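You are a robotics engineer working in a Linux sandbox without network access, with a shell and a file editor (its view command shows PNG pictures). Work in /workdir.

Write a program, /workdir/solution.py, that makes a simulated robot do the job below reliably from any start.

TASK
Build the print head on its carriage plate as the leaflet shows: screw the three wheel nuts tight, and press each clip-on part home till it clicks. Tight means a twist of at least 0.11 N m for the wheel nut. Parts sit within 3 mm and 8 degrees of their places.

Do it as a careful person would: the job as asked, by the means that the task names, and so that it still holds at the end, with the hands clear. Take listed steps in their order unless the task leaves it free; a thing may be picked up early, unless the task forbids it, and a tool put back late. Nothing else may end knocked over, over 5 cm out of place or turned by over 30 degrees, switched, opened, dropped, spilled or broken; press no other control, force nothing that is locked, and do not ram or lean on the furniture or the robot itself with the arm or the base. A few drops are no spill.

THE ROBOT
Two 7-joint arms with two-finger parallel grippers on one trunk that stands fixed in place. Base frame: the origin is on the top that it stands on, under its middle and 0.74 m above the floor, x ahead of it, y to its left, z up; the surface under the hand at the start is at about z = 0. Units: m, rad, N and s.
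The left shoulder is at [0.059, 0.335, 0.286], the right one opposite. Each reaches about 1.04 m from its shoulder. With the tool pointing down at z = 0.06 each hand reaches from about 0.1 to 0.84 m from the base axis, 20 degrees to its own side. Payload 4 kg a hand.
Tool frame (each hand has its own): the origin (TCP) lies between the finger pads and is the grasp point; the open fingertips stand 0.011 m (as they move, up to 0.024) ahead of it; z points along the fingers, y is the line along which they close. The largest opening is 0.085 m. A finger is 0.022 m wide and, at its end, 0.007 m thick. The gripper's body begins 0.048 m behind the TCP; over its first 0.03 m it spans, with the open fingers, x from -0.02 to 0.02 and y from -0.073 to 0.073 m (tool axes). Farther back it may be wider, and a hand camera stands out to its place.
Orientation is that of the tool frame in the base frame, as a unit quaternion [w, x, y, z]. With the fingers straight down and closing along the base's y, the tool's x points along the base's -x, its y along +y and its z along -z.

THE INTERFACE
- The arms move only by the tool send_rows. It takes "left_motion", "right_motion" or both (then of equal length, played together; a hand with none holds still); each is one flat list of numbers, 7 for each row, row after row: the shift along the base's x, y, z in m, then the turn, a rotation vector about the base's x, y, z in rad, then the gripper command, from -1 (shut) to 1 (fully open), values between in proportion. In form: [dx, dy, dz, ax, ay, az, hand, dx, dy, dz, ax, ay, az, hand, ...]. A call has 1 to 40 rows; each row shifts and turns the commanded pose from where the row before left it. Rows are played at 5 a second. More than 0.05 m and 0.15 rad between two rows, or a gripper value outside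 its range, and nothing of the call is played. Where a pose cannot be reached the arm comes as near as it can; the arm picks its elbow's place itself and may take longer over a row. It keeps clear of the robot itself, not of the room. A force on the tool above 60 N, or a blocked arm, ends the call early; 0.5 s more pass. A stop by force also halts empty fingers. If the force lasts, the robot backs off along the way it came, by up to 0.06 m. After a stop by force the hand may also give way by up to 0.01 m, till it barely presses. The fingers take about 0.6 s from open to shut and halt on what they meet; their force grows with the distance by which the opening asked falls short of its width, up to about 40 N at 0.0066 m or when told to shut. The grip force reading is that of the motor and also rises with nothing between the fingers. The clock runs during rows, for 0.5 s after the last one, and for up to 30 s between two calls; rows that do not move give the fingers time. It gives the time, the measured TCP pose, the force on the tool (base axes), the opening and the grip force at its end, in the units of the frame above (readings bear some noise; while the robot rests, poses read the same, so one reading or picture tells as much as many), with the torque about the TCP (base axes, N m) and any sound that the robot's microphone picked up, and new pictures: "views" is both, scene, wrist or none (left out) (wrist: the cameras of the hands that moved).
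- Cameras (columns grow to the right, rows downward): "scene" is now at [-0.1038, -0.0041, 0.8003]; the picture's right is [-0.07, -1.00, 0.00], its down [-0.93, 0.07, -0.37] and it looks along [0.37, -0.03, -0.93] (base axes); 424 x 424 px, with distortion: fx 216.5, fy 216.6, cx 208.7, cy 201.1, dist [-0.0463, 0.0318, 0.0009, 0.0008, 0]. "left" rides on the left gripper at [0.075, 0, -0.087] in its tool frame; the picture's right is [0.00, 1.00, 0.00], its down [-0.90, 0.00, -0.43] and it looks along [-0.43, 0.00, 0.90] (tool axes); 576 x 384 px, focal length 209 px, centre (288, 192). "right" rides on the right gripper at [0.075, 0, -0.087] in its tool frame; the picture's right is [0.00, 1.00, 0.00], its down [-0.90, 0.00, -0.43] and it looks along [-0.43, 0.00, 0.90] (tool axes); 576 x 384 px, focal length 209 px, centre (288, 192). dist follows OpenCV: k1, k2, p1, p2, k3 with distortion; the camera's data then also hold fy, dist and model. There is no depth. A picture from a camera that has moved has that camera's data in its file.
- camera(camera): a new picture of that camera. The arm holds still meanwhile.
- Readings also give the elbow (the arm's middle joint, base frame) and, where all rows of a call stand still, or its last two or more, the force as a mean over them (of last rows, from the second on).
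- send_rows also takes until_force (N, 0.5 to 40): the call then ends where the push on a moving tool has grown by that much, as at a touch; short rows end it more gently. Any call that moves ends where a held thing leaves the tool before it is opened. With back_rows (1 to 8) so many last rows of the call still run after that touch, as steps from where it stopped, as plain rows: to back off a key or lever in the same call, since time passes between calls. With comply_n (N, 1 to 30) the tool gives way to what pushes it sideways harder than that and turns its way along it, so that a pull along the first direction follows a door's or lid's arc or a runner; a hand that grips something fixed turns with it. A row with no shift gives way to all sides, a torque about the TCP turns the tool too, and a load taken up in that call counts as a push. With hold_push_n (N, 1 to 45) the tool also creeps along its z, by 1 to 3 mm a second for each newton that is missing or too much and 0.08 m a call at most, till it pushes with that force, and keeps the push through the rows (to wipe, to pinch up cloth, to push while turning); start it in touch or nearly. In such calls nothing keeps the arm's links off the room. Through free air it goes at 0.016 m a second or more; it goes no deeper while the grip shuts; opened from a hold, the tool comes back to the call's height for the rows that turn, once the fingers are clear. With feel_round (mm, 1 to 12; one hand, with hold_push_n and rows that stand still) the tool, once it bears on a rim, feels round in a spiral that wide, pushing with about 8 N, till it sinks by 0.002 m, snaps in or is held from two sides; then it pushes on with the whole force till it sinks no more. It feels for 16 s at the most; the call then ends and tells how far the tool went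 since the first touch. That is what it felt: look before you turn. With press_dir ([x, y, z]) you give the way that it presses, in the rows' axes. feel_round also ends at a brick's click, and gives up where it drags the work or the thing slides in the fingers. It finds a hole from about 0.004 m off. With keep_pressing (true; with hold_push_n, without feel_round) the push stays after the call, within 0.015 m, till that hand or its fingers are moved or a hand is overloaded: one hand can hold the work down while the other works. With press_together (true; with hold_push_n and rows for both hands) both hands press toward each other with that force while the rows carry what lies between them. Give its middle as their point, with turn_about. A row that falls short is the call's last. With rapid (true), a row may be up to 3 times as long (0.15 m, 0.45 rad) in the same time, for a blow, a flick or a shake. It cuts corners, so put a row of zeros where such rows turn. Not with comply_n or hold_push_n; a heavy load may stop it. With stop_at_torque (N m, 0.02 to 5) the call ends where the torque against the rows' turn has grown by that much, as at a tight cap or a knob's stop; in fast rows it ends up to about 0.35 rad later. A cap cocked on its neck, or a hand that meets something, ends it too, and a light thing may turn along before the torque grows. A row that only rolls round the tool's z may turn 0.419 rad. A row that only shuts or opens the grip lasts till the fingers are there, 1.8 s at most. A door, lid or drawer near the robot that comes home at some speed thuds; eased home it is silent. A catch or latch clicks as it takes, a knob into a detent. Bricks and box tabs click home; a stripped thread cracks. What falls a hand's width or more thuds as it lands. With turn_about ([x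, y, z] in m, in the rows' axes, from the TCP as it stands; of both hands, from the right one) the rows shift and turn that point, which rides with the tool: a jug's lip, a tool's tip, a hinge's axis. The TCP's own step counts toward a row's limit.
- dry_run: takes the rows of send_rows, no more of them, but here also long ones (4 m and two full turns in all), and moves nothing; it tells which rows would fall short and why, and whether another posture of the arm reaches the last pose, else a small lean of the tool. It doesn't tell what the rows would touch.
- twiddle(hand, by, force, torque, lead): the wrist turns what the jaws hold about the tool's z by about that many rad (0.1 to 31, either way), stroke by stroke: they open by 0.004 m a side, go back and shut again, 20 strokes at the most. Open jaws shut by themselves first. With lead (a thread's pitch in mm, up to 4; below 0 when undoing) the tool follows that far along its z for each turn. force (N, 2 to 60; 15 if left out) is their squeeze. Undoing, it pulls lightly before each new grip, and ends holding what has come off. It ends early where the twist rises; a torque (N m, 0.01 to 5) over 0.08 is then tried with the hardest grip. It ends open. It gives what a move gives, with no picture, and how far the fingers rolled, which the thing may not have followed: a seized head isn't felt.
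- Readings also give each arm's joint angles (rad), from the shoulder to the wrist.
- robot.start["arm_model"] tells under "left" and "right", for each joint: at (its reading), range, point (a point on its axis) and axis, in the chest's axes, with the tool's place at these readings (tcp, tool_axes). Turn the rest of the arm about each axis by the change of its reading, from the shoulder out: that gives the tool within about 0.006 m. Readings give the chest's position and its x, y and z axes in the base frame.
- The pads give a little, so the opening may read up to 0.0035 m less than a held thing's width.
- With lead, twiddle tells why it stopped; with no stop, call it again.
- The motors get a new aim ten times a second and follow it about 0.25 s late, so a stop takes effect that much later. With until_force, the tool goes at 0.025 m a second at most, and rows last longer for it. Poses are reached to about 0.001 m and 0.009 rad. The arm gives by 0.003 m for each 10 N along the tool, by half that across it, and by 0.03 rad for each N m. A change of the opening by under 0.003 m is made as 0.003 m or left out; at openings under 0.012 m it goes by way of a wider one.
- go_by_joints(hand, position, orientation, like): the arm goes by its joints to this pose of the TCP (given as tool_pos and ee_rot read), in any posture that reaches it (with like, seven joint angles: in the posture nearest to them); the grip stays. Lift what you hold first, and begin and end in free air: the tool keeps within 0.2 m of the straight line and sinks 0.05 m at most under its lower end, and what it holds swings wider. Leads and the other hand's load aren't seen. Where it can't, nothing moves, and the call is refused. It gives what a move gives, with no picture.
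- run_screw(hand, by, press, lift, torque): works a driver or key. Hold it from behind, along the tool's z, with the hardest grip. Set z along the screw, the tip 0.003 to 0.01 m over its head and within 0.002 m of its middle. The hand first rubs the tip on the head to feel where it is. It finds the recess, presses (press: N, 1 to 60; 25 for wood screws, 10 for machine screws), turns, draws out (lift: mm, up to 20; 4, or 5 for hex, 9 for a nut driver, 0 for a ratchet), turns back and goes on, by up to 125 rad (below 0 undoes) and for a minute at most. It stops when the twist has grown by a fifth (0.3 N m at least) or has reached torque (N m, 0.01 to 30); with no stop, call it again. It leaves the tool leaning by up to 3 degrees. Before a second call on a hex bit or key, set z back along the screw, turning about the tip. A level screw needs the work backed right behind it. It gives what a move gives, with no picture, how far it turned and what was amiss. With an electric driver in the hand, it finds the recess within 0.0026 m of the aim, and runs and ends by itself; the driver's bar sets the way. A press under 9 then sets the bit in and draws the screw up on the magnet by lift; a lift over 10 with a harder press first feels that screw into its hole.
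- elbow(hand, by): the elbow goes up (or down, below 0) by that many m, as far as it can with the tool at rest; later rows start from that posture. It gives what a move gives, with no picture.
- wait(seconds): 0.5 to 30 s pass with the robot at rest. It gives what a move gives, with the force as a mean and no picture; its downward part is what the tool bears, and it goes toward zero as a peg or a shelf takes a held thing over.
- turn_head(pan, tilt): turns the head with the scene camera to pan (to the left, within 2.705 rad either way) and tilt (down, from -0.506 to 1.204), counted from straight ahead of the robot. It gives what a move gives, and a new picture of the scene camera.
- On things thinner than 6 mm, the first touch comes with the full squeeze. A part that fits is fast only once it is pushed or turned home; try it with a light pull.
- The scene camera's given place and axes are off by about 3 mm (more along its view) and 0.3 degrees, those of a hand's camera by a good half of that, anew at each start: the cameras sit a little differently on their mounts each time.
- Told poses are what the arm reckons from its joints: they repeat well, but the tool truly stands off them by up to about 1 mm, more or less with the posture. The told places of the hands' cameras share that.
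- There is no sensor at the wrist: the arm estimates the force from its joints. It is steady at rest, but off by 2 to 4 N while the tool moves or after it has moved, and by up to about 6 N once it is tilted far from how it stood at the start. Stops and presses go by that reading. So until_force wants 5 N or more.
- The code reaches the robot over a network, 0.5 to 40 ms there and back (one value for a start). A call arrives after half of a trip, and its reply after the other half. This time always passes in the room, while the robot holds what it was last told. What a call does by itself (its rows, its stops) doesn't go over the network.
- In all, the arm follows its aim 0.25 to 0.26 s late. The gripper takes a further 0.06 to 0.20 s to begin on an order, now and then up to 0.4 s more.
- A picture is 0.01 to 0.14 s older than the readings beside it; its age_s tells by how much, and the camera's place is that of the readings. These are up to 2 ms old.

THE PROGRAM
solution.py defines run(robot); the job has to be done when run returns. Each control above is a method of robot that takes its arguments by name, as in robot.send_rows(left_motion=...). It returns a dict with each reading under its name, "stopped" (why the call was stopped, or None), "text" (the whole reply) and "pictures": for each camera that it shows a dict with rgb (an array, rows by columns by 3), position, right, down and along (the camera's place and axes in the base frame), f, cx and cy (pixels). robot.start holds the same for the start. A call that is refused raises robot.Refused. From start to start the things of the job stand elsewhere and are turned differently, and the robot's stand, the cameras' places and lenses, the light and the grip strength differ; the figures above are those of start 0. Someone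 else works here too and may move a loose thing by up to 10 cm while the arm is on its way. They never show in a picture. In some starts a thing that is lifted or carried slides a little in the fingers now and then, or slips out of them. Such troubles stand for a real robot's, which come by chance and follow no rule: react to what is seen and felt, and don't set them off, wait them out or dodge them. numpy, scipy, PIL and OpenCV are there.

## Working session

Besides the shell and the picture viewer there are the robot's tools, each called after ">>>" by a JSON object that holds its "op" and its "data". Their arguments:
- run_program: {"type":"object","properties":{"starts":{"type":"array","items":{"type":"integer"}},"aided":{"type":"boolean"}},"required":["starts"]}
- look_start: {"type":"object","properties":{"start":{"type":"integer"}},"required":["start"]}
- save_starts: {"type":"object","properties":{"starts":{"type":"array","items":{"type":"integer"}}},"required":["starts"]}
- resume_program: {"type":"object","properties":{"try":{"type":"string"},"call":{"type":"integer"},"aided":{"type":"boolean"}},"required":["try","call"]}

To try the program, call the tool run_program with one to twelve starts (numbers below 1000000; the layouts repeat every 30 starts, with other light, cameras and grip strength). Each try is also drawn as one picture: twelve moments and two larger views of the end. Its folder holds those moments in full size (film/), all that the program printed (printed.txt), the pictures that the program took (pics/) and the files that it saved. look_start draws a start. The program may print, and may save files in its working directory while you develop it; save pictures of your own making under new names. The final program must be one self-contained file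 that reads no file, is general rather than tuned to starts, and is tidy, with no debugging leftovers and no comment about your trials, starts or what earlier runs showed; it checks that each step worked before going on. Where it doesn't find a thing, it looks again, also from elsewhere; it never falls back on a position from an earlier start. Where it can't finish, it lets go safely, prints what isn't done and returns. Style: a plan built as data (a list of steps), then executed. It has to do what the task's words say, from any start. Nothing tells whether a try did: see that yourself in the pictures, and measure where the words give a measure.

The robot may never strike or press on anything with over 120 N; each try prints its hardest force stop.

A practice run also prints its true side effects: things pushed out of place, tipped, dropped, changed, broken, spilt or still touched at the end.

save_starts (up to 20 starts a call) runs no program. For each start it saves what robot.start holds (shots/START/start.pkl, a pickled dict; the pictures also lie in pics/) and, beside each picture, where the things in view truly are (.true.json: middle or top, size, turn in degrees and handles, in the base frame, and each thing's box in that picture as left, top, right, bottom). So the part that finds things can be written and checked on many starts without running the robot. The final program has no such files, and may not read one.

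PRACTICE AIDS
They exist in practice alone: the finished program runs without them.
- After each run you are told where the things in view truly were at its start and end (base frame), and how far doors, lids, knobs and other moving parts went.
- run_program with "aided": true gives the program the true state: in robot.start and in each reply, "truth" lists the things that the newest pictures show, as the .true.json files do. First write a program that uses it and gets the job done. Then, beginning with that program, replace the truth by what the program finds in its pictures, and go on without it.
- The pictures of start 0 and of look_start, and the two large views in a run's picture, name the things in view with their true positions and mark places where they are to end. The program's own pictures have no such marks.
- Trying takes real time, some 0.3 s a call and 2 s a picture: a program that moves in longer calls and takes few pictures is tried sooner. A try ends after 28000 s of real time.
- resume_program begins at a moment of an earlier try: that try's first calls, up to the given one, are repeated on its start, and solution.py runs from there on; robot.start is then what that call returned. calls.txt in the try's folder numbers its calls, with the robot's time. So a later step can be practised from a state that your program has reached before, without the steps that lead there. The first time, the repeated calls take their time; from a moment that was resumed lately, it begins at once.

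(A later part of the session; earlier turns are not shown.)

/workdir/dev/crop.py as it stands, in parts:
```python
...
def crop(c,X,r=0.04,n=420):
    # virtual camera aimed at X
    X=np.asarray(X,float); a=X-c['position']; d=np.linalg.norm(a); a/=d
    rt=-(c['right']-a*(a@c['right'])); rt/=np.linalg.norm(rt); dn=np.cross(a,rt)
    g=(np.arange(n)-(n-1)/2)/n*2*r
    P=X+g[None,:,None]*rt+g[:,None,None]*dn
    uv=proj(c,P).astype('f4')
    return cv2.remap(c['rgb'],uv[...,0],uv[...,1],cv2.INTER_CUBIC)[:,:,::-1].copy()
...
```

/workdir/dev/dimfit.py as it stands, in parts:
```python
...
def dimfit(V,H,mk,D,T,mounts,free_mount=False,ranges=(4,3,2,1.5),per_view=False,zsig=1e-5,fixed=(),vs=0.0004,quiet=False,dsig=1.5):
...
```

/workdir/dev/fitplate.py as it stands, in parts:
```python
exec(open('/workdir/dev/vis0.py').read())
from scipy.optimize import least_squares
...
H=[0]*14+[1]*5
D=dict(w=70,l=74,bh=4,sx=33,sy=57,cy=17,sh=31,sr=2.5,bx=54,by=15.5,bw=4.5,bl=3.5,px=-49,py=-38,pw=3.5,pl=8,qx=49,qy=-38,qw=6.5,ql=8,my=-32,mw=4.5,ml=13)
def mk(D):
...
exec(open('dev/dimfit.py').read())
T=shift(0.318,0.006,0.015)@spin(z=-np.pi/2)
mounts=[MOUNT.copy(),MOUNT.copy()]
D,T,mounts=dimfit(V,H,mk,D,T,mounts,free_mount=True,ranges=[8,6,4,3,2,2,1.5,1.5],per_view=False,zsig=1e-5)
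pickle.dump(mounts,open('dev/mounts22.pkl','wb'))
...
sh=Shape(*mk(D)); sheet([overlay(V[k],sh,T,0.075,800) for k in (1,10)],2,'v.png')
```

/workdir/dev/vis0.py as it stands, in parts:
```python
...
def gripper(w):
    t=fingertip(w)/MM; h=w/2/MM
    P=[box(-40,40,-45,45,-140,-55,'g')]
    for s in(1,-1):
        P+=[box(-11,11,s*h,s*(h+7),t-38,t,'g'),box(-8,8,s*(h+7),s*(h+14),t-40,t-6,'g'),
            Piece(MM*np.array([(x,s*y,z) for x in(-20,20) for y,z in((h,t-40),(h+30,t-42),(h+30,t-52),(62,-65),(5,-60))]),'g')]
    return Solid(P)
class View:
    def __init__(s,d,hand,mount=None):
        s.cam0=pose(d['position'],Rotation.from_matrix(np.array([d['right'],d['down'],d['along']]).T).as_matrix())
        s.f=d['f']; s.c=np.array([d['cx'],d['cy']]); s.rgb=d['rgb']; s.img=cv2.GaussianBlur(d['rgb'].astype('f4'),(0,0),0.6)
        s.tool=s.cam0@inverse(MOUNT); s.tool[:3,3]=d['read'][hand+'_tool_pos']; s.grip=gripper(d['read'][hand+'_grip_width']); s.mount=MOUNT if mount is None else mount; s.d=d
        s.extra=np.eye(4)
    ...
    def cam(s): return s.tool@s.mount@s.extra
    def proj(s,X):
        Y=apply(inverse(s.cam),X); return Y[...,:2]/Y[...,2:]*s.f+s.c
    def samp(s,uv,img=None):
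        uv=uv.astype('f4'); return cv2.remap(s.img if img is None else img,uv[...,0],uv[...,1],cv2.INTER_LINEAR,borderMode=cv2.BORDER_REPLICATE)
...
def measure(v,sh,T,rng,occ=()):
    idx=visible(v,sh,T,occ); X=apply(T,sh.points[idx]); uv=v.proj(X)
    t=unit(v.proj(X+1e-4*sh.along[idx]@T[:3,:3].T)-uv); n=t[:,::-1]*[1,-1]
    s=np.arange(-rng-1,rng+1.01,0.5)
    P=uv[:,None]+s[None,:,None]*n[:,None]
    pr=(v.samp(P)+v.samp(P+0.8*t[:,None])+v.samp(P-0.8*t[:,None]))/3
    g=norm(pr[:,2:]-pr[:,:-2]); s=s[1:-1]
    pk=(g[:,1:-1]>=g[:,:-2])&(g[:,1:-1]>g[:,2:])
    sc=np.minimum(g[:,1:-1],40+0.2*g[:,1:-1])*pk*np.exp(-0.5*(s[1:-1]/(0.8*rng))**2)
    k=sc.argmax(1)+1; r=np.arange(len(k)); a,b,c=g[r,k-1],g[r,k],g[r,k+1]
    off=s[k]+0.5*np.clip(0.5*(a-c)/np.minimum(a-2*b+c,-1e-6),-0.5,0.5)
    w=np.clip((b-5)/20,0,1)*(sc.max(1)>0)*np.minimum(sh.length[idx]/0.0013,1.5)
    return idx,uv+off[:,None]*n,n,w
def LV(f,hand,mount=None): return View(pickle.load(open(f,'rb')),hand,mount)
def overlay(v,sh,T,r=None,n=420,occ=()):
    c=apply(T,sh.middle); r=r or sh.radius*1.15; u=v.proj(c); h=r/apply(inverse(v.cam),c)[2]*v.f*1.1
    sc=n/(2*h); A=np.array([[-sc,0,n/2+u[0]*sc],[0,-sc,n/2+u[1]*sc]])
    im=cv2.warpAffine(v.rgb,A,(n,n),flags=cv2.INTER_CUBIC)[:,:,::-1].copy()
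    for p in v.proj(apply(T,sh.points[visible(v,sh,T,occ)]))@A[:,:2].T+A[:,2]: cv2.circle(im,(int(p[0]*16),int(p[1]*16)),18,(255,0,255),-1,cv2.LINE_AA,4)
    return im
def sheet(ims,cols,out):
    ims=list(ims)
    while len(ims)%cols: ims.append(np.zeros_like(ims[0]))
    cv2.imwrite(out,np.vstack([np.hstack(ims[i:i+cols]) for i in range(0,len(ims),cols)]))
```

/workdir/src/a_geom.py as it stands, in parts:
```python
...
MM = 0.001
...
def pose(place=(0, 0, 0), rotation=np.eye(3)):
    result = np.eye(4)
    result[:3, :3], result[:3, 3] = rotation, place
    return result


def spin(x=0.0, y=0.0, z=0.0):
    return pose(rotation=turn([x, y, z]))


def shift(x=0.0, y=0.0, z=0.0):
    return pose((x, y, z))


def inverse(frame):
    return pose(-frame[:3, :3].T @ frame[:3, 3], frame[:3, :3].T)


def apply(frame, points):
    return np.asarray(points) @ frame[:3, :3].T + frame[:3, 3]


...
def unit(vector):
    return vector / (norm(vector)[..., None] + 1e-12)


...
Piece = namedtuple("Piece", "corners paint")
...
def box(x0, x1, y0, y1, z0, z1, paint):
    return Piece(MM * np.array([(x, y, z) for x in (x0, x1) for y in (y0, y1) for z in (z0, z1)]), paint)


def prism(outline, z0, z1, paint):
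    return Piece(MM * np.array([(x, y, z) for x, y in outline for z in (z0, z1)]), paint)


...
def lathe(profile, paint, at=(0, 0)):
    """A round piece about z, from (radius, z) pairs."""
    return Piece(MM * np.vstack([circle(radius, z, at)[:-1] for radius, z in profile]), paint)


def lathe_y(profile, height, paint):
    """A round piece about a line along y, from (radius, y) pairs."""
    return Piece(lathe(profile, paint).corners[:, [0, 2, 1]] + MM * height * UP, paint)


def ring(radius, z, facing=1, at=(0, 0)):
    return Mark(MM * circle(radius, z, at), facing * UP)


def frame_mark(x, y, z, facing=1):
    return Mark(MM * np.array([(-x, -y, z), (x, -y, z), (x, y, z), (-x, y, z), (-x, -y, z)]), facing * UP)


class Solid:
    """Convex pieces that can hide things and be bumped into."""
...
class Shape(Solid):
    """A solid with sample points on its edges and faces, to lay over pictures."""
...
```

View /workdir/v.png

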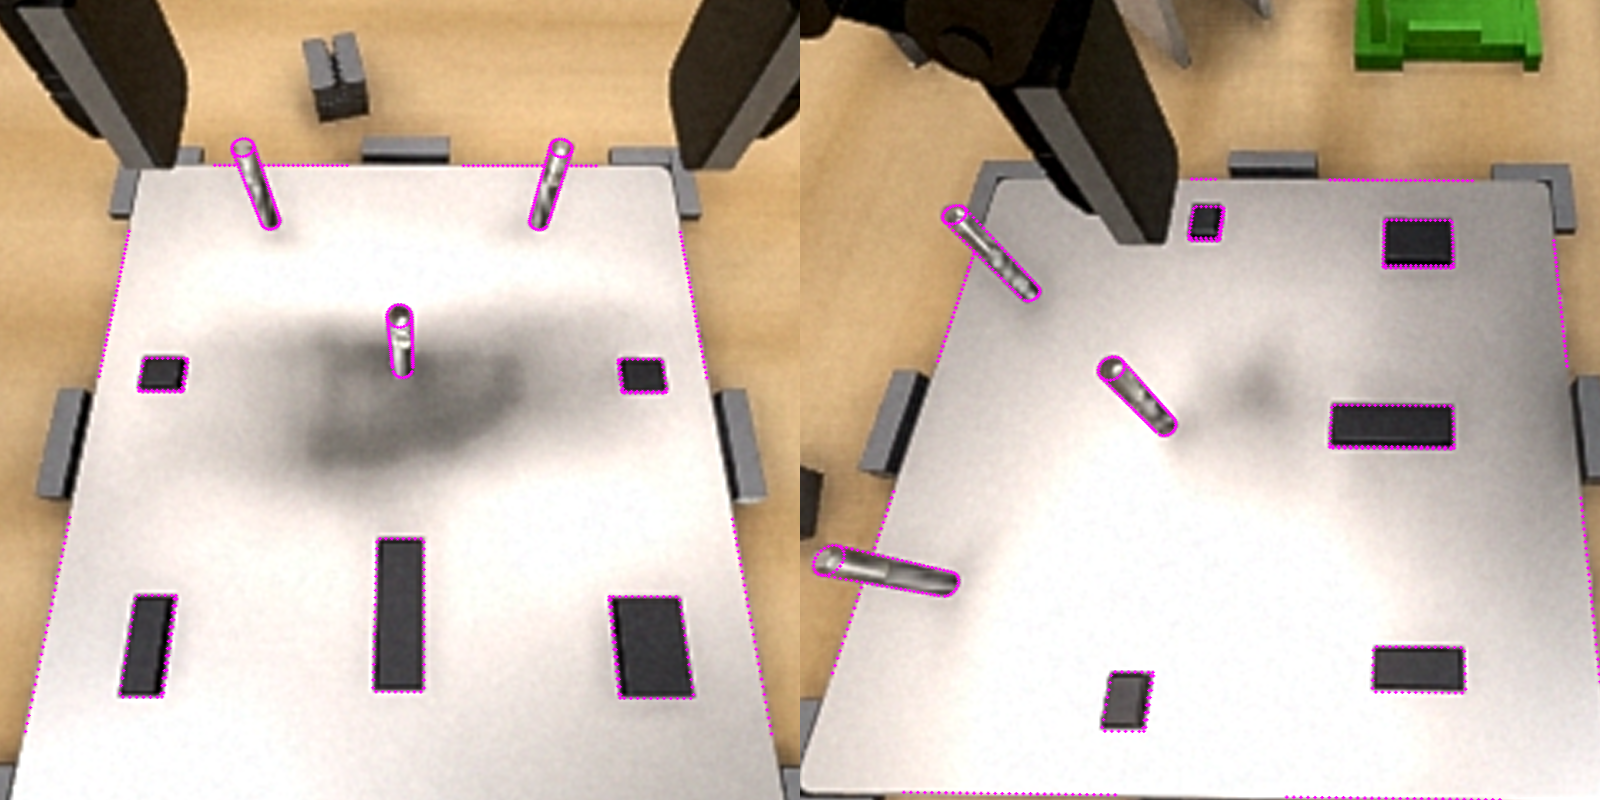

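```bash
cd /workdir; export OPENBLAS_NUM_THREADS=1; python3 - <<'E'
s=open('dev/vis0.py').read()
s=s.replace("s.c=np.array([d['cx'],d['cy']])","s.c=np.array([d['cx'],d['cy']])-0.5")
s=s.replace("    return idx,uv+off","""    to=unit(apply(inverse(T),v.cam[:3,3])-sh.points[idx]); sil=((sh.left[idx]*to).sum(1)>0)!=((sh.right[idx]*to).sum(1)>0)
    d=uv[None]-uv[:,None]; dn=np.abs((d*n[:,None]).sum(2)); dt=np.abs((d*t[:,None]).sum(2))
    room=np.where((dt<1.5)&(dn>0.5)&(np.abs(n@n.T)>0.8),dn,9).min(1) if len(idx) else 0
    w=w*np.where(sil,1,np.clip((room-2.5)/2,0,1))
    return idx,uv+off""")
open('dev/vis0.py','w').write(s)
s=open('dev/fitplate.py').read()
s=s.replace("D=dict(w=70,l=74,bh=4,sx=33,sy=57,cy=17,sh=31,sr=2.5,bx=54,by=15.5,bw=4.5,bl=3.5,px=-49,py=-38,pw=3.5,pl=8,qx=49,qy=-38,qw=6.5,ql=8,my=-32,mw=4.5,ml=13)","D=dict(w=71.5,l=75.5,bh=2.5,sx=35,sy=58,cy=18,sh=32,sr=2.5,bx=56,by=16,bw=5,bl=4,px=-50,py=-40,pw=4,pl=9,qx=50,qy=-40,qw=7,ql=9,my=-34,mw=5,ml=14)").replace("0.318,0.006,0.015","0.318,0.005,0.013").replace("[8,6,4,3,2,2,1.5,1.5]","[6,4,3,2,2,2,2,2,2,2]")
open('dev/fitplate.py','w').write(s)
E
time python3 dev/fitplate.py
```

```text
med|r| 0.173 13578 T [0.3179 0.0054 0.013 ] -90.03
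{'w': 71.72, 'l': 75.83, 'bh': 2.86, 'sx': 35.09, 'sy': 58.15, 'cy': 18.1, 'sh': 32.6, 'sr': 2.38, 'bx': 56.11, 'by': 16.05, 'bw': 4.75, 'bl': 3.75, 'px': -50.09, 'py': -40.03, 'pw': 3.78, 'pl': 8.77, 'qx': 50.09, 'qy': -40.02, 'qw': 6.77, 'ql': 8.78, 'my': -34.02, 'mw': 4.78, 'ml': 13.78}
mount [ 0.91 -0.59 -1.26 -1.23  3.65 -2.03]
mount [ 2.41  1.18 -3.31  0.12  1.93 -1.21]
med|r| 0.122 13528 T [0.318  0.0054 0.013 ] -90.12
{'w': 71.63, 'l': 75.7, 'bh': 2.84, 'sx': 35.04, 'sy': 58.06, 'cy': 18.08, 'sh': 32.55, 'sr': 2.39, 'bx': 56.03, 'by': 16.03, 'bw': 4.75, 'bl': 3.73, 'px': -50.03, 'py': -40.0, 'pw': 3.76, 'pl': 8.76, 'qx': 50.04, 'qy': -39.97, 'qw': 6.76, 'ql': 8.76, 'my': -33.99, 'mw': 4.78, 'ml': 13.75}
mount [ 1.1  -0.55 -1.   -0.96  2.02 -0.85]
mount [ 2.38  0.65 -3.   -2.7   0.94  0.26]
[[ 0.01  0.11  0.05  0.14  0.11  0.06  0.    0.05 -0.26  0.23  0.19  0.02
  -0.04  0.09 -0.2  -0.24 -0.13  0.03 -0.36]
 [ 0.18  0.13  0.05  0.08  0.07  0.05 -0.08 -0.15 -0.03  0.12  0.14 -0.25
  -0.03 -0.05  0.29 -0.01 -0.07 -0.27 -0.23]
 [-0.13  0.22  0.05 -0.09 -0.1   0.14  0.03  0.1  -0.17  0.11  0.03 -0.25
   0.14 -0.04  0.31  0.07  0.05  0.05 -0.03]]
real	0m16.736s
user	0m15.976s
sys	0m0.688s
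```

```bash
cd /workdir; export OPENBLAS_NUM_THREADS=1; cat > dev/partdefs.py <<'E'
def O(D): return type('o',(),D)
def saddle(D):
    g=O(D); P=[box(-g.w,g.w,g.y0,g.y1,0,g.h,'green'),box(-g.W,g.W,g.y0,g.yb,0,g.hb,'green'),box(-g.W,g.W,g.ye,g.y1,0,g.he,'green')]
    for s in(1,-1):
        P+=[box(s*g.ri,s*g.ro,g.r0,g.r1,g.h-1,g.rh,'green'),box(s*g.pi,s*g.po,g.p0,g.p1,g.h-1,g.ph,'green')]
    return P,[frame_mark(g.kx,g.ky,0,-1)]
def shroud(D):
    g=O(D); return [box(-g.w,-g.wi,-g.l,g.l,0,g.zd,'white'),box(g.wi,g.w,-g.l,g.l,0,g.zd,'white'),box(-g.w,g.w,-g.l,g.l,g.zd,g.h,'white')],[frame_mark(g.k,g.k,g.h),ring(g.r,g.zr),ring(g.r,g.zd,-1)]
def hotend(D):
    g=O(D); return [lathe_y([(g.rf,g.f0),(g.rf,g.f1)],11,'metal'),lathe_y([(g.rc,g.f1),(g.rc,g.c1)],11,'metal'),lathe_y([(g.rn,g.c1),(g.rn,g.n1)],11,'metal'),lathe_y([(g.rc,g.n1),(g.rc,g.t1)],11,'metal'),
        box(-g.bw,g.bw,g.b0,g.b1,g.bz0,g.bz1,'red'),lathe_y([(g.rz,g.b0),(g.rz,g.z1),(0.7,g.z0)],11,'brass')],[]
def fan(D):
    g=O(D); return [box(-g.w,g.w,-g.w,g.w,0,g.h,'black')],[ring(g.r,g.zl)]
def guard(D):
    g=O(D); return [box(-g.w,g.w,-g.w,g.w,0,g.h,'yellow')],[ring(g.r1,g.h),ring(g.r2,g.h)]
def blower(D):
    g=O(D); return [box(-g.w,g.w,g.y0,g.y1,0,g.h,'black'),prism([(g.ax,g.y0),(g.bx,g.y0),(g.cx,g.cy),(g.dx,g.dy)],g.dz0,g.dz1,'teal')],[ring(g.r,g.h,1,(g.lx,g.ly)),frame_mark(g.kx,g.ky,0,-1)]
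def belt(D):
    g=O(D); return [box(-g.w,g.w,-g.l,g.l,0,g.hs,'grey'),box(-g.w,g.w,-g.l,-g.s,g.hs,g.h,'grey'),box(-g.w,g.w,g.s,g.l,g.hs,g.h,'grey')],[frame_mark(g.kx,g.ky,0,-1)]
def clamp(D):
    g=O(D); return [box(-g.w,g.w,-g.l,g.l,0,g.h,'orange')],[frame_mark(g.kx,g.ky,0,-1)]
def probe(D):
    g=O(D); return [box(-g.w,g.w,g.y0,g.y1,0,g.h,'purple'),lathe_y([(g.r0,g.y0),(g.r0,g.ym),(g.r1,g.y2)],g.za,'white'),lathe_y([(g.rp,g.y2),(g.rp,g.y3)],g.za,'metal')],[frame_mark(g.kx,g.ky,0,-1)]
def spacer(D):
    g=O(D); return [lathe([(g.r,0),(g.r,g.h)],'red')],[ring(g.ri,g.h),ring(g.rb,0,-1)]
def wheel(D):
    g=O(D); return [lathe([(g.r0,0),(g.r,g.c),(g.r,g.h-g.c),(g.r0,g.h)],'black')],[ring(g.rm,g.h),ring(g.ri,g.h),ring(g.rm,0,-1),ring(g.rb,0,-1)]
def nut(D):
    g=O(D); return [lathe([(g.r,g.c),(g.r,g.h)],'blue'),lathe([(g.rc,0),(g.rc,g.c)],'blue')],[ring(g.ri,g.h),ring(g.rb,0,-1)]
INIT=dict(
saddle=dict(w=13.4,W=18,y0=-30,y1=27,h=8,yb=-26,hb=8,ye=12,he=8,ri=11.3,ro=13.4,r0=-12,r1=11,rh=13,pi=8.5,po=14.5,p0=17,p1=23,ph=31,kx=6.5,ky=15.5),
shroud=dict(w=18,wi=14.5,l=18,zd=32,h=38,k=16,r=13,zr=35.5),
hotend=dict(rf=11,f0=-12,f1=14,rc=8,c1=19,rn=6,n1=25,t1=29,bw=8,b0=-26.5,b1=-15,bz0=3,bz1=19,rz=3.5,z1=-28.5,z0=-31),
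fan=dict(w=15,h=10,r=6,zl=10),guard=dict(w=18,h=9,r1=12,r2=8),
blower=dict(w=15,y0=-15,y1=15,h=13,ax=-12,bx=8,cx=-18,cy=-32,dx=-24,dy=-30,dz0=0,dz1=9,r=5.5,lx=0,ly=0,kx=8.5,ky=10.5),
belt=dict(w=9,l=7.5,hs=9,h=15,s=1.2,kx=6.5,ky=5.5),clamp=dict(w=17,l=5.6,h=11,kx=15.5,ky=4.2),
probe=dict(w=7,y0=-14,y1=14,h=15,r0=5.5,ym=-19,r1=3.5,y2=-24,za=7.5,rp=1,y3=-32,kx=5.5,ky=10.5),
spacer=dict(r=6,h=10,ri=2.8,rb=3.6),wheel=dict(r=12,r0=9.5,c=2.5,h=10,rm=8,ri=2.8,rb=3.6),nut=dict(r=10.3,c=6,h=14,rc=6,ri=2.6,rb=3.5))
E
cat > dev/fitparts.py <<'E'
exec(open('/workdir/dev/vis0.py').read())
import sys,os
from scipy.optimize import least_squares
exec(open('dev/dimfit.py').read()); exec(open('dev/partdefs.py').read())
mounts=pickle.load(open('dev/mounts22.pkl','rb'))
def qpose(r,h):
    q=r[h+'_ee_rot']; return pose(r[h+'_tool_pos'],Rotation.from_quat([q[1],q[2],q[3],q[0]]).as_matrix())
TR=dict(hotend=('end','right',0.278,-0.202,108,(0,0)),saddle=('saddle','right',0.269,-0.13,-90,(0,-1.5)),shroud=('shroud','right',0.35,-0.137,43,(0,0)),fan=('fan','right',0.358,-0.205,117,(0,0)),guard=('guard','right',0.31,-0.286,176,(0,0)),
 blower=('blower','right',0.376,-0.272,-164,(-4.5,-8.5)),belt=('grip','right',0.421,0.025,13,(0,0)),clamp=('clamp','left',0.233,-0.321,-112,(0,0)),probe=('probe','left',0.374,0.296,-54,(0,-9)),spacer=('spacer','right',0.243,0.21,149,(0,0)),wheel=('wheel','left',0.318,0.135,-90,(0,0)),nut=('nut','left',0.424,0.327,114,(0,0)))
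ims=[]
for n in sys.argv[2:]:
    key,h,x,y,yaw,off=TR[n]; mk=globals()[n]; D=dict(INIT[n])
    T=shift(x,y,0.009)@spin(z=np.radians(yaw))@shift(-off[0]*MM,-off[1]*MM,0)
    print('==',n)
    if sys.argv[1]=='table':
        hh='left' if n in('probe','spacer','wheel') else 'right'
        if n=='wheel': T[1,3]=0.19
        V=[LV(f'runs/006_start22/{"guard" if n=="fan" else n}{k}.pkl',hh) for k in range(4)]; H=[int(hh=='left')]*4
        if n=='fan': V=[LV(f'runs/006_start22/{a}{k}.pkl',hh) for a in('shroud','blower') for k in range(4)]; H=[0]*8
        D,T,_=dimfit(V,H,mk,D,T,mounts,ranges=[5,4,3,3,2,2,2,1.5],per_view=True,zsig=1e-4,quiet=True)
        sh=Shape(*mk(D)); ims+=[overlay(v,sh,T,None,300) for v in V[:3]]
    else:
        o='left' if h=='right' else 'right'
        G=qpose(pickle.load(open(f'runs/007_start22/{key}_own0.pkl','rb'))['read'],h); T=inverse(G)@T; T[1,3]=0
        V=[];H=[]
        for k in range(6):
            f=f'runs/007_start22/{key}_v{k}.pkl'
            if not os.path.exists(f): continue
            v=LV(f,o); G=qpose(v.d['read'],h); v.tool=inverse(G)@v.tool
            g=gripper(v.d['read'][h+'_grip_width']); M=inverse(v.tool); v.grip=Solid([Piece(apply(M,p.corners),'g') for p in g.pieces]); V.append(v); H.append(int(o=='left'))
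        D,T,_=dimfit(V,H,mk,D,T,mounts,ranges=[8,8,6,5,4,3,3,2,2,2,2,1.5],per_view=True,zsig=1e-3,vs=0.002,quiet=True)
        sh=Shape(*mk(D)); ims+=[overlay(V[k],sh,T,None,300) for k in (0,2,4)]
sheet(ims,6,'v.png')
E
time python3 dev/fitparts.py table saddle shroud hotend fan guard blower belt probe spacer wheel
```

```text
== saddle
med|r| 0.137 1788 T [ 0.2705 -0.1298  0.009 ] -90.08
{'w': 13.5, 'W': 17.89, 'y0': -29.99, 'y1': 26.93, 'h': 6.94, 'yb': -25.21, 'hb': 6.86, 'ye': 12.27, 'he': 6.59, 'ri': 10.01, 'ro': 13.49, 'r0': -11.4, 'r1': 10.34, 'rh': 11.64, 'pi': 6.52, 'po': 13.74, 'p0': 17.07, 'p1': 22.0, 'ph': 31.07, 'kx': 6.5, 'ky': 15.5}
== shroud
med|r| 0.161 1562 T [ 0.3499 -0.1366  0.009 ] 43.39
{'w': 18.15, 'wi': 14.14, 'l': 18.15, 'zd': 31.04, 'h': 36.46, 'k': 16.03, 'r': 13.0, 'zr': 35.5}
== hotend
med|r| 0.147 1241 T [ 0.2775 -0.202   0.009 ] 108.36
{'rf': 10.84, 'f0': -11.07, 'f1': 13.12, 'rc': 7.84, 'c1': 18.53, 'rn': 5.96, 'n1': 24.6, 't1': 28.66, 'bw': 7.76, 'b0': -25.26, 'b1': -14.84, 'bz0': 0.98, 'bz1': 17.71, 'rz': 3.52, 'z1': -28.52, 'z0': -31.22}
== fan
med|r| 0.105 1315 T [ 0.3581 -0.2048  0.009 ] 117.14
{'w': 14.92, 'h': 8.91, 'r': 6.51, 'zl': 9.23}
== guard
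med|r| 0.106 884 T [ 0.3102 -0.2858  0.009 ] 176.52
{'w': 17.79, 'h': 8.65, 'r1': 11.87, 'r2': 7.39}
== blower
med|r| 0.107 948 T [ 0.3743 -0.2812  0.009 ] -163.53
{'w': 14.88, 'y0': -15.18, 'y1': 14.57, 'h': 13.09, 'ax': -13.49, 'bx': 7.86, 'cx': -18.16, 'cy': -32.1, 'dx': -23.73, 'dy': -29.13, 'dz0': -0.11, 'dz1': 9.57, 'r': 5.69, 'lx': 0.13, 'ly': -0.16, 'kx': 8.5, 'ky': 10.5}
== belt
med|r| 0.11 531 T [0.421  0.0253 0.009 ] 13.61
{'w': 8.93, 'l': 7.43, 'hs': 8.77, 'h': 15.07, 's': 0.97, 'kx': 6.5, 'ky': 5.5}
== probe
med|r| 0.12 798 T [0.3809 0.3011 0.009 ] -54.09
{'w': 6.98, 'y0': -13.81, 'y1': 14.07, 'h': 14.56, 'r0': 5.04, 'ym': -19.57, 'r1': 3.25, 'y2': -23.6, 'za': 7.92, 'rp': 0.71, 'y3': -32.09, 'kx': 5.5, 'ky': 10.5}
== spacer
med|r| 0.108 297 T [0.243  0.2099 0.009 ] 116.08
{'r': 5.86, 'h': 9.84, 'ri': 3.65, 'rb': 3.6}
== wheel
med|r| 0.177 776 T [0.3179 0.1901 0.009 ] -86.09
{'r': 11.87, 'r0': 9.5, 'c': 1.43, 'h': 8.45, 'rm': 8.0, 'ri': 2.88, 'rb': 3.6}
real	0m12.212s
user	0m12.060s
sys	0m0.124s
```

View /workdir/v.png

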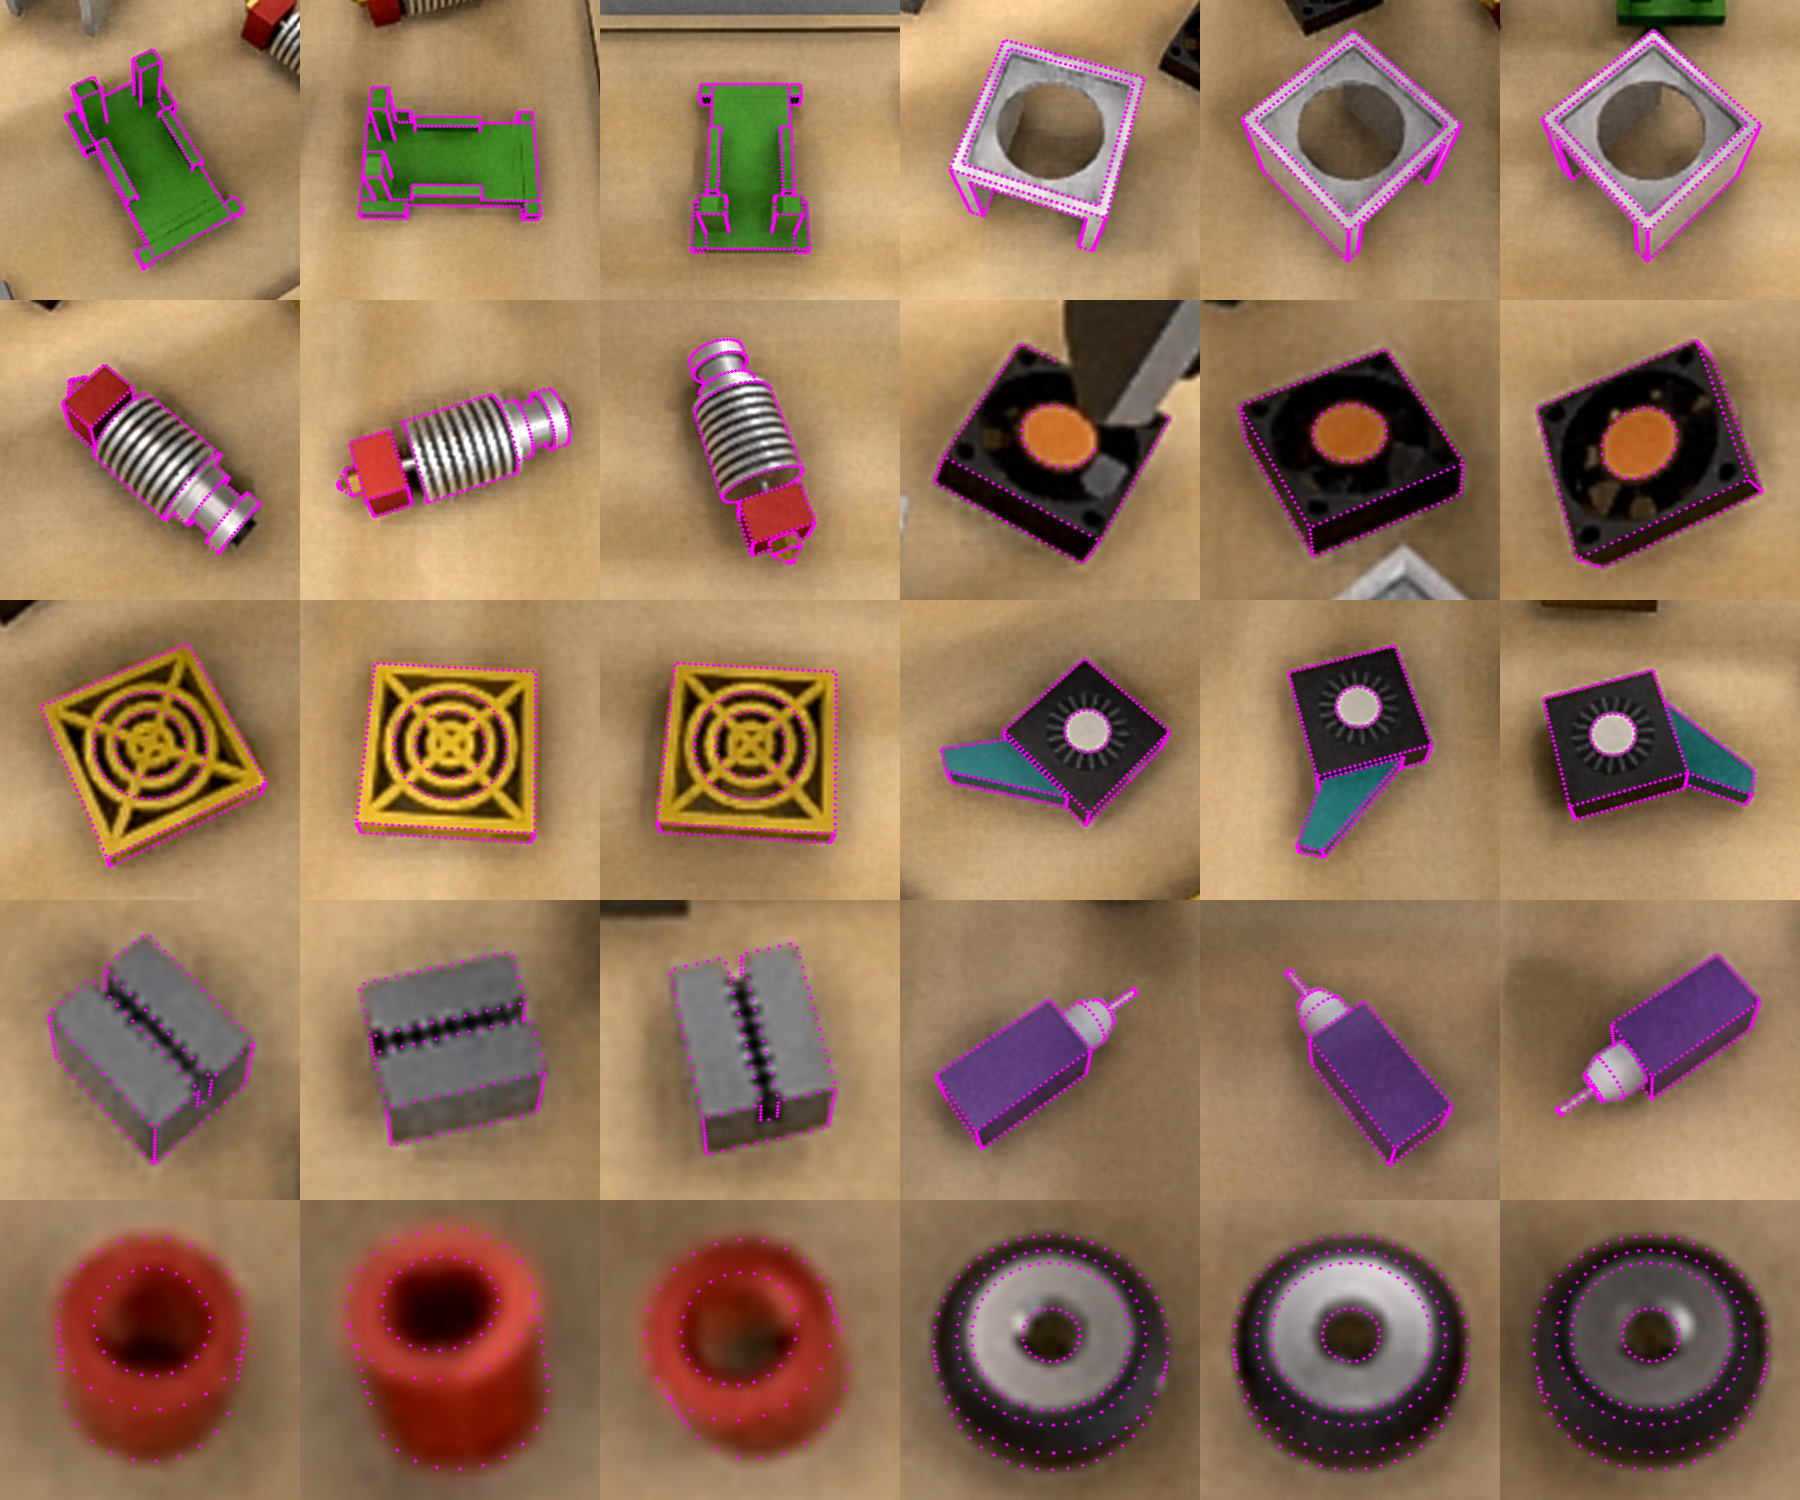

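```bash
cd /workdir; export OPENBLAS_NUM_THREADS=1; cat >> dev/partdefs.py <<'E'
INIT['saddle'].update(w=13.5,W=18,y0=-30,y1=27,h=7,yb=-25.2,hb=7,ye=12.2,he=7,ri=10,ro=13.5,r0=-11.4,r1=10.4,rh=12,pi=6.7,po=13.7,p0=17,p1=22,ph=31.5)
INIT['shroud'].update(wi=14,zd=31.5,h=37.5)
INIT['blower'].update(ax=-13.5,bx=8,cx=-18.2,cy=-32,dx=-23.8,dy=-29.2,dz1=9.6,r=5.7)
INIT['probe'].update(r0=5,ym=-19.6,r1=3.2,y2=-23.6,za=8,rp=0.7)
INIT['fan'].update(r=6.5)
E
time python3 dev/fitparts.py hand saddle shroud fan guard blower belt clamp probe wheel nut
```

```text
== saddle
med|r| 0.183 1270 T [0.0012 0.0001 0.0279] 90.03
{'w': 13.53, 'W': 17.88, 'y0': -29.85, 'y1': 26.95, 'h': 6.77, 'yb': -25.18, 'hb': 6.73, 'ye': 12.23, 'he': 6.57, 'ri': 9.41, 'ro': 13.5, 'r0': -11.75, 'r1': 9.37, 'rh': 12.2, 'pi': 6.68, 'po': 13.74, 'p0': 17.22, 'p1': 22.15, 'ph': 31.62, 'kx': 6.35, 'ky': 16.36}
== shroud
med|r| 0.179 1511 T [0.0005 0.0008 0.0431] -89.96
{'w': 18.36, 'wi': 14.21, 'l': 18.34, 'zd': 30.54, 'h': 37.24, 'k': 16.0, 'r': 13.08, 'zr': 35.5}
== fan
med|r| 0.14 601 T [-0.0005  0.0003  0.0275] -90.04
{'w': 14.9, 'h': 9.46, 'r': 7.27, 'zl': 9.55}
== guard
med|r| 0.196 877 T [-0.0003 -0.0003  0.026 ] -89.87
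{'w': 17.53, 'h': 8.64, 'r1': 13.67, 'r2': 8.99}
== blower
med|r| 0.181 1279 T [-0.0004 -0.0001  0.0285] 90.19
{'w': 14.81, 'y0': -15.66, 'y1': 14.1, 'h': 12.63, 'ax': -13.96, 'bx': 7.68, 'cx': -17.88, 'cy': -32.53, 'dx': -23.78, 'dy': -29.66, 'dz0': 0.11, 'dz1': 9.71, 'r': 4.88, 'lx': 0.09, 'ly': 0.39, 'kx': 8.32, 'ky': 9.68}
== belt
med|r| 0.115 433 T [ 0.001  -0.0003  0.0301] 89.91
{'w': 8.99, 'l': 7.4, 'hs': 9.0, 'h': 15.14, 's': 0.96, 'kx': 6.08, 'ky': 7.4}
== clamp
med|r| 0.105 640 T [-0.0012  0.0003  0.0299] 0.04
{'w': 16.7, 'l': 5.45, 'h': 10.67, 'kx': 16.67, 'ky': 5.42}
== probe
med|r| 0.113 984 T [0.0086 0.0001 0.03  ] 90.22
{'w': 6.98, 'y0': -13.75, 'y1': 14.17, 'h': 14.84, 'r0': 5.12, 'ym': -20.07, 'r1': 3.04, 'y2': -23.97, 'za': 7.93, 'rp': 0.89, 'y3': -31.95, 'kx': 5.27, 'ky': 9.2}
== wheelTraceback (most recent call last):
  File "/workdir/dev/fitparts.py", line 31, in <module>
    D,T,_=dimfit(V,H,mk,D,T,mounts,ranges=[8,8,6,5,4,3,3,2,2,2,2,1.5],per_view=True,zsig=1e-3,vs=0.002,quiet=True)
          ~~~~~~^^^^^^^^^^^^^^^^^^^^^^^^^^^^^^^^^^^^^^^^^^^^^^^^^^^^^^^^^^^^^^^^^^^^^^^^^^^^^^^^^^^^^^^^^^^^^^^^^^
  File "<string>", line 16, in dimfit
  File "<string>", line 38, in measure
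  File "<string>", line 23, in samp
cv2.error: OpenCV(4.12.0) /io/opencv/modules/imgproc/src/imgwarp.cpp:1703: error: (-215:Assertion failed) !_map1.empty() in function 'remap'


real	0m14.168s
user	0m14.002s
sys	0m0.144s
```

View /workdir/v.png

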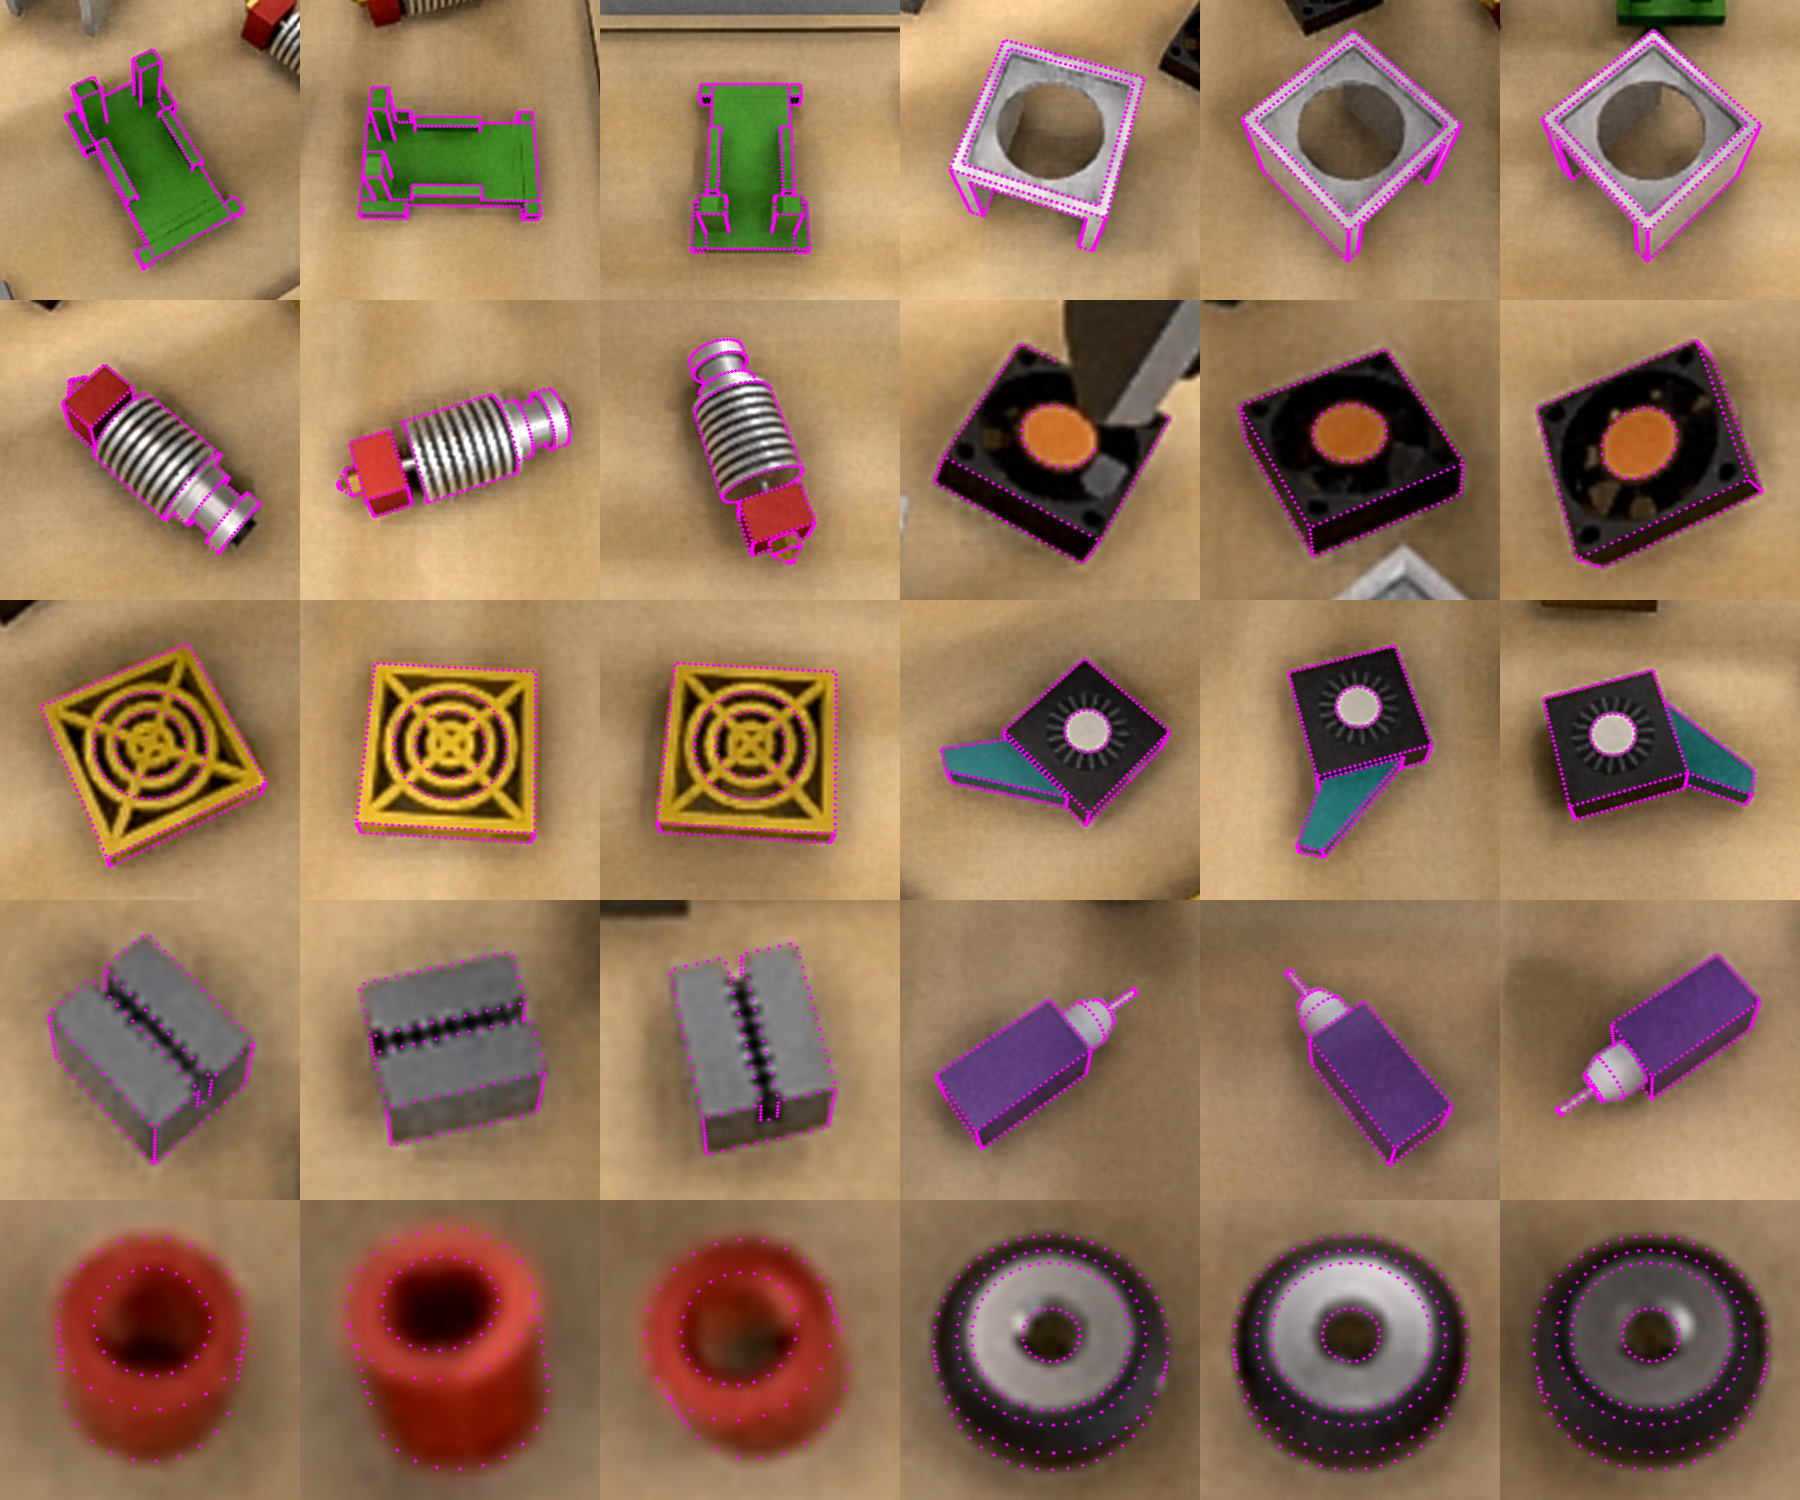

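```bash
cd /workdir; export OPENBLAS_NUM_THREADS=1; sed -i "s/            v=LV(f,o); G=/            if k==0 and n in('wheel','nut','spacer'): continue\n            v=LV(f,o); G=/" dev/fitparts.py
cat >> dev/fitparts.py <<'E'
if sys.argv[-1]=='saddle':
    out=[]
    for v in V[4:6]:
        X,Y=np.meshgrid(np.arange(-20,20,0.1),np.arange(35,-35,-0.1)); im=v.samp(v.proj(apply(T,np.stack([X,Y,0*X],-1)*MM)),v.rgb)[:,:,::-1].copy()
        for k in range(-30,31,5): cv2.line(im,(0,350-k*10),(12,350-k*10),(255,255,255)); cv2.putText(im,str(k),(14,354-k*10),0,0.4,(255,255,255))
        for k in (-15.5,15.5): cv2.line(im,(100,int(350-k*10)),(120,int(350-k*10)),(0,0,255))
        out.append(im)
    # leaflet, top view
    c=pickle.load(open('runs/005_start0/leaf2_1.pkl','rb')); c2=pickle.load(open('runs/005_start0/leaf2_0.pkl','rb'))
    import crop
    for cc in (c,c2):
        Y,Vv=np.meshgrid(np.arange(-0.09,-0.19,-0.0001),np.arange(0.08,0.0,-0.0001))
        uv=crop.proj(cc,np.array([0.531,0,0])+Vv[...,None]*np.array([0.47,0,0.883])+Y[...,None]*np.array([0,1,0])).astype('f4')
        im=cv2.remap(cc['rgb'],uv[...,0],uv[...,1],cv2.INTER_LANCZOS4)
    cv2.imwrite('v2.png',np.hstack([np.pad(o,((0,100),(0,0),(0,0))) for o in out]+[im[:,:,::-1]]))
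E
PYTHONPATH=dev python3 dev/fitparts.py hand wheel nut spacer saddle
```

```text
Traceback (most recent call last):
  File "/workdir/dev/fitparts.py", line 1, in <module>
    exec(open('/workdir/dev/vis0.py').read())
    ~~~~^^^^^^^^^^^^^^^^^^^^^^^^^^^^^^^^^^^^^
  File "<string>", line 1, in <module>
  File "<string>", line 9, in <module>
ModuleNotFoundError: No module named 'cv2'
```

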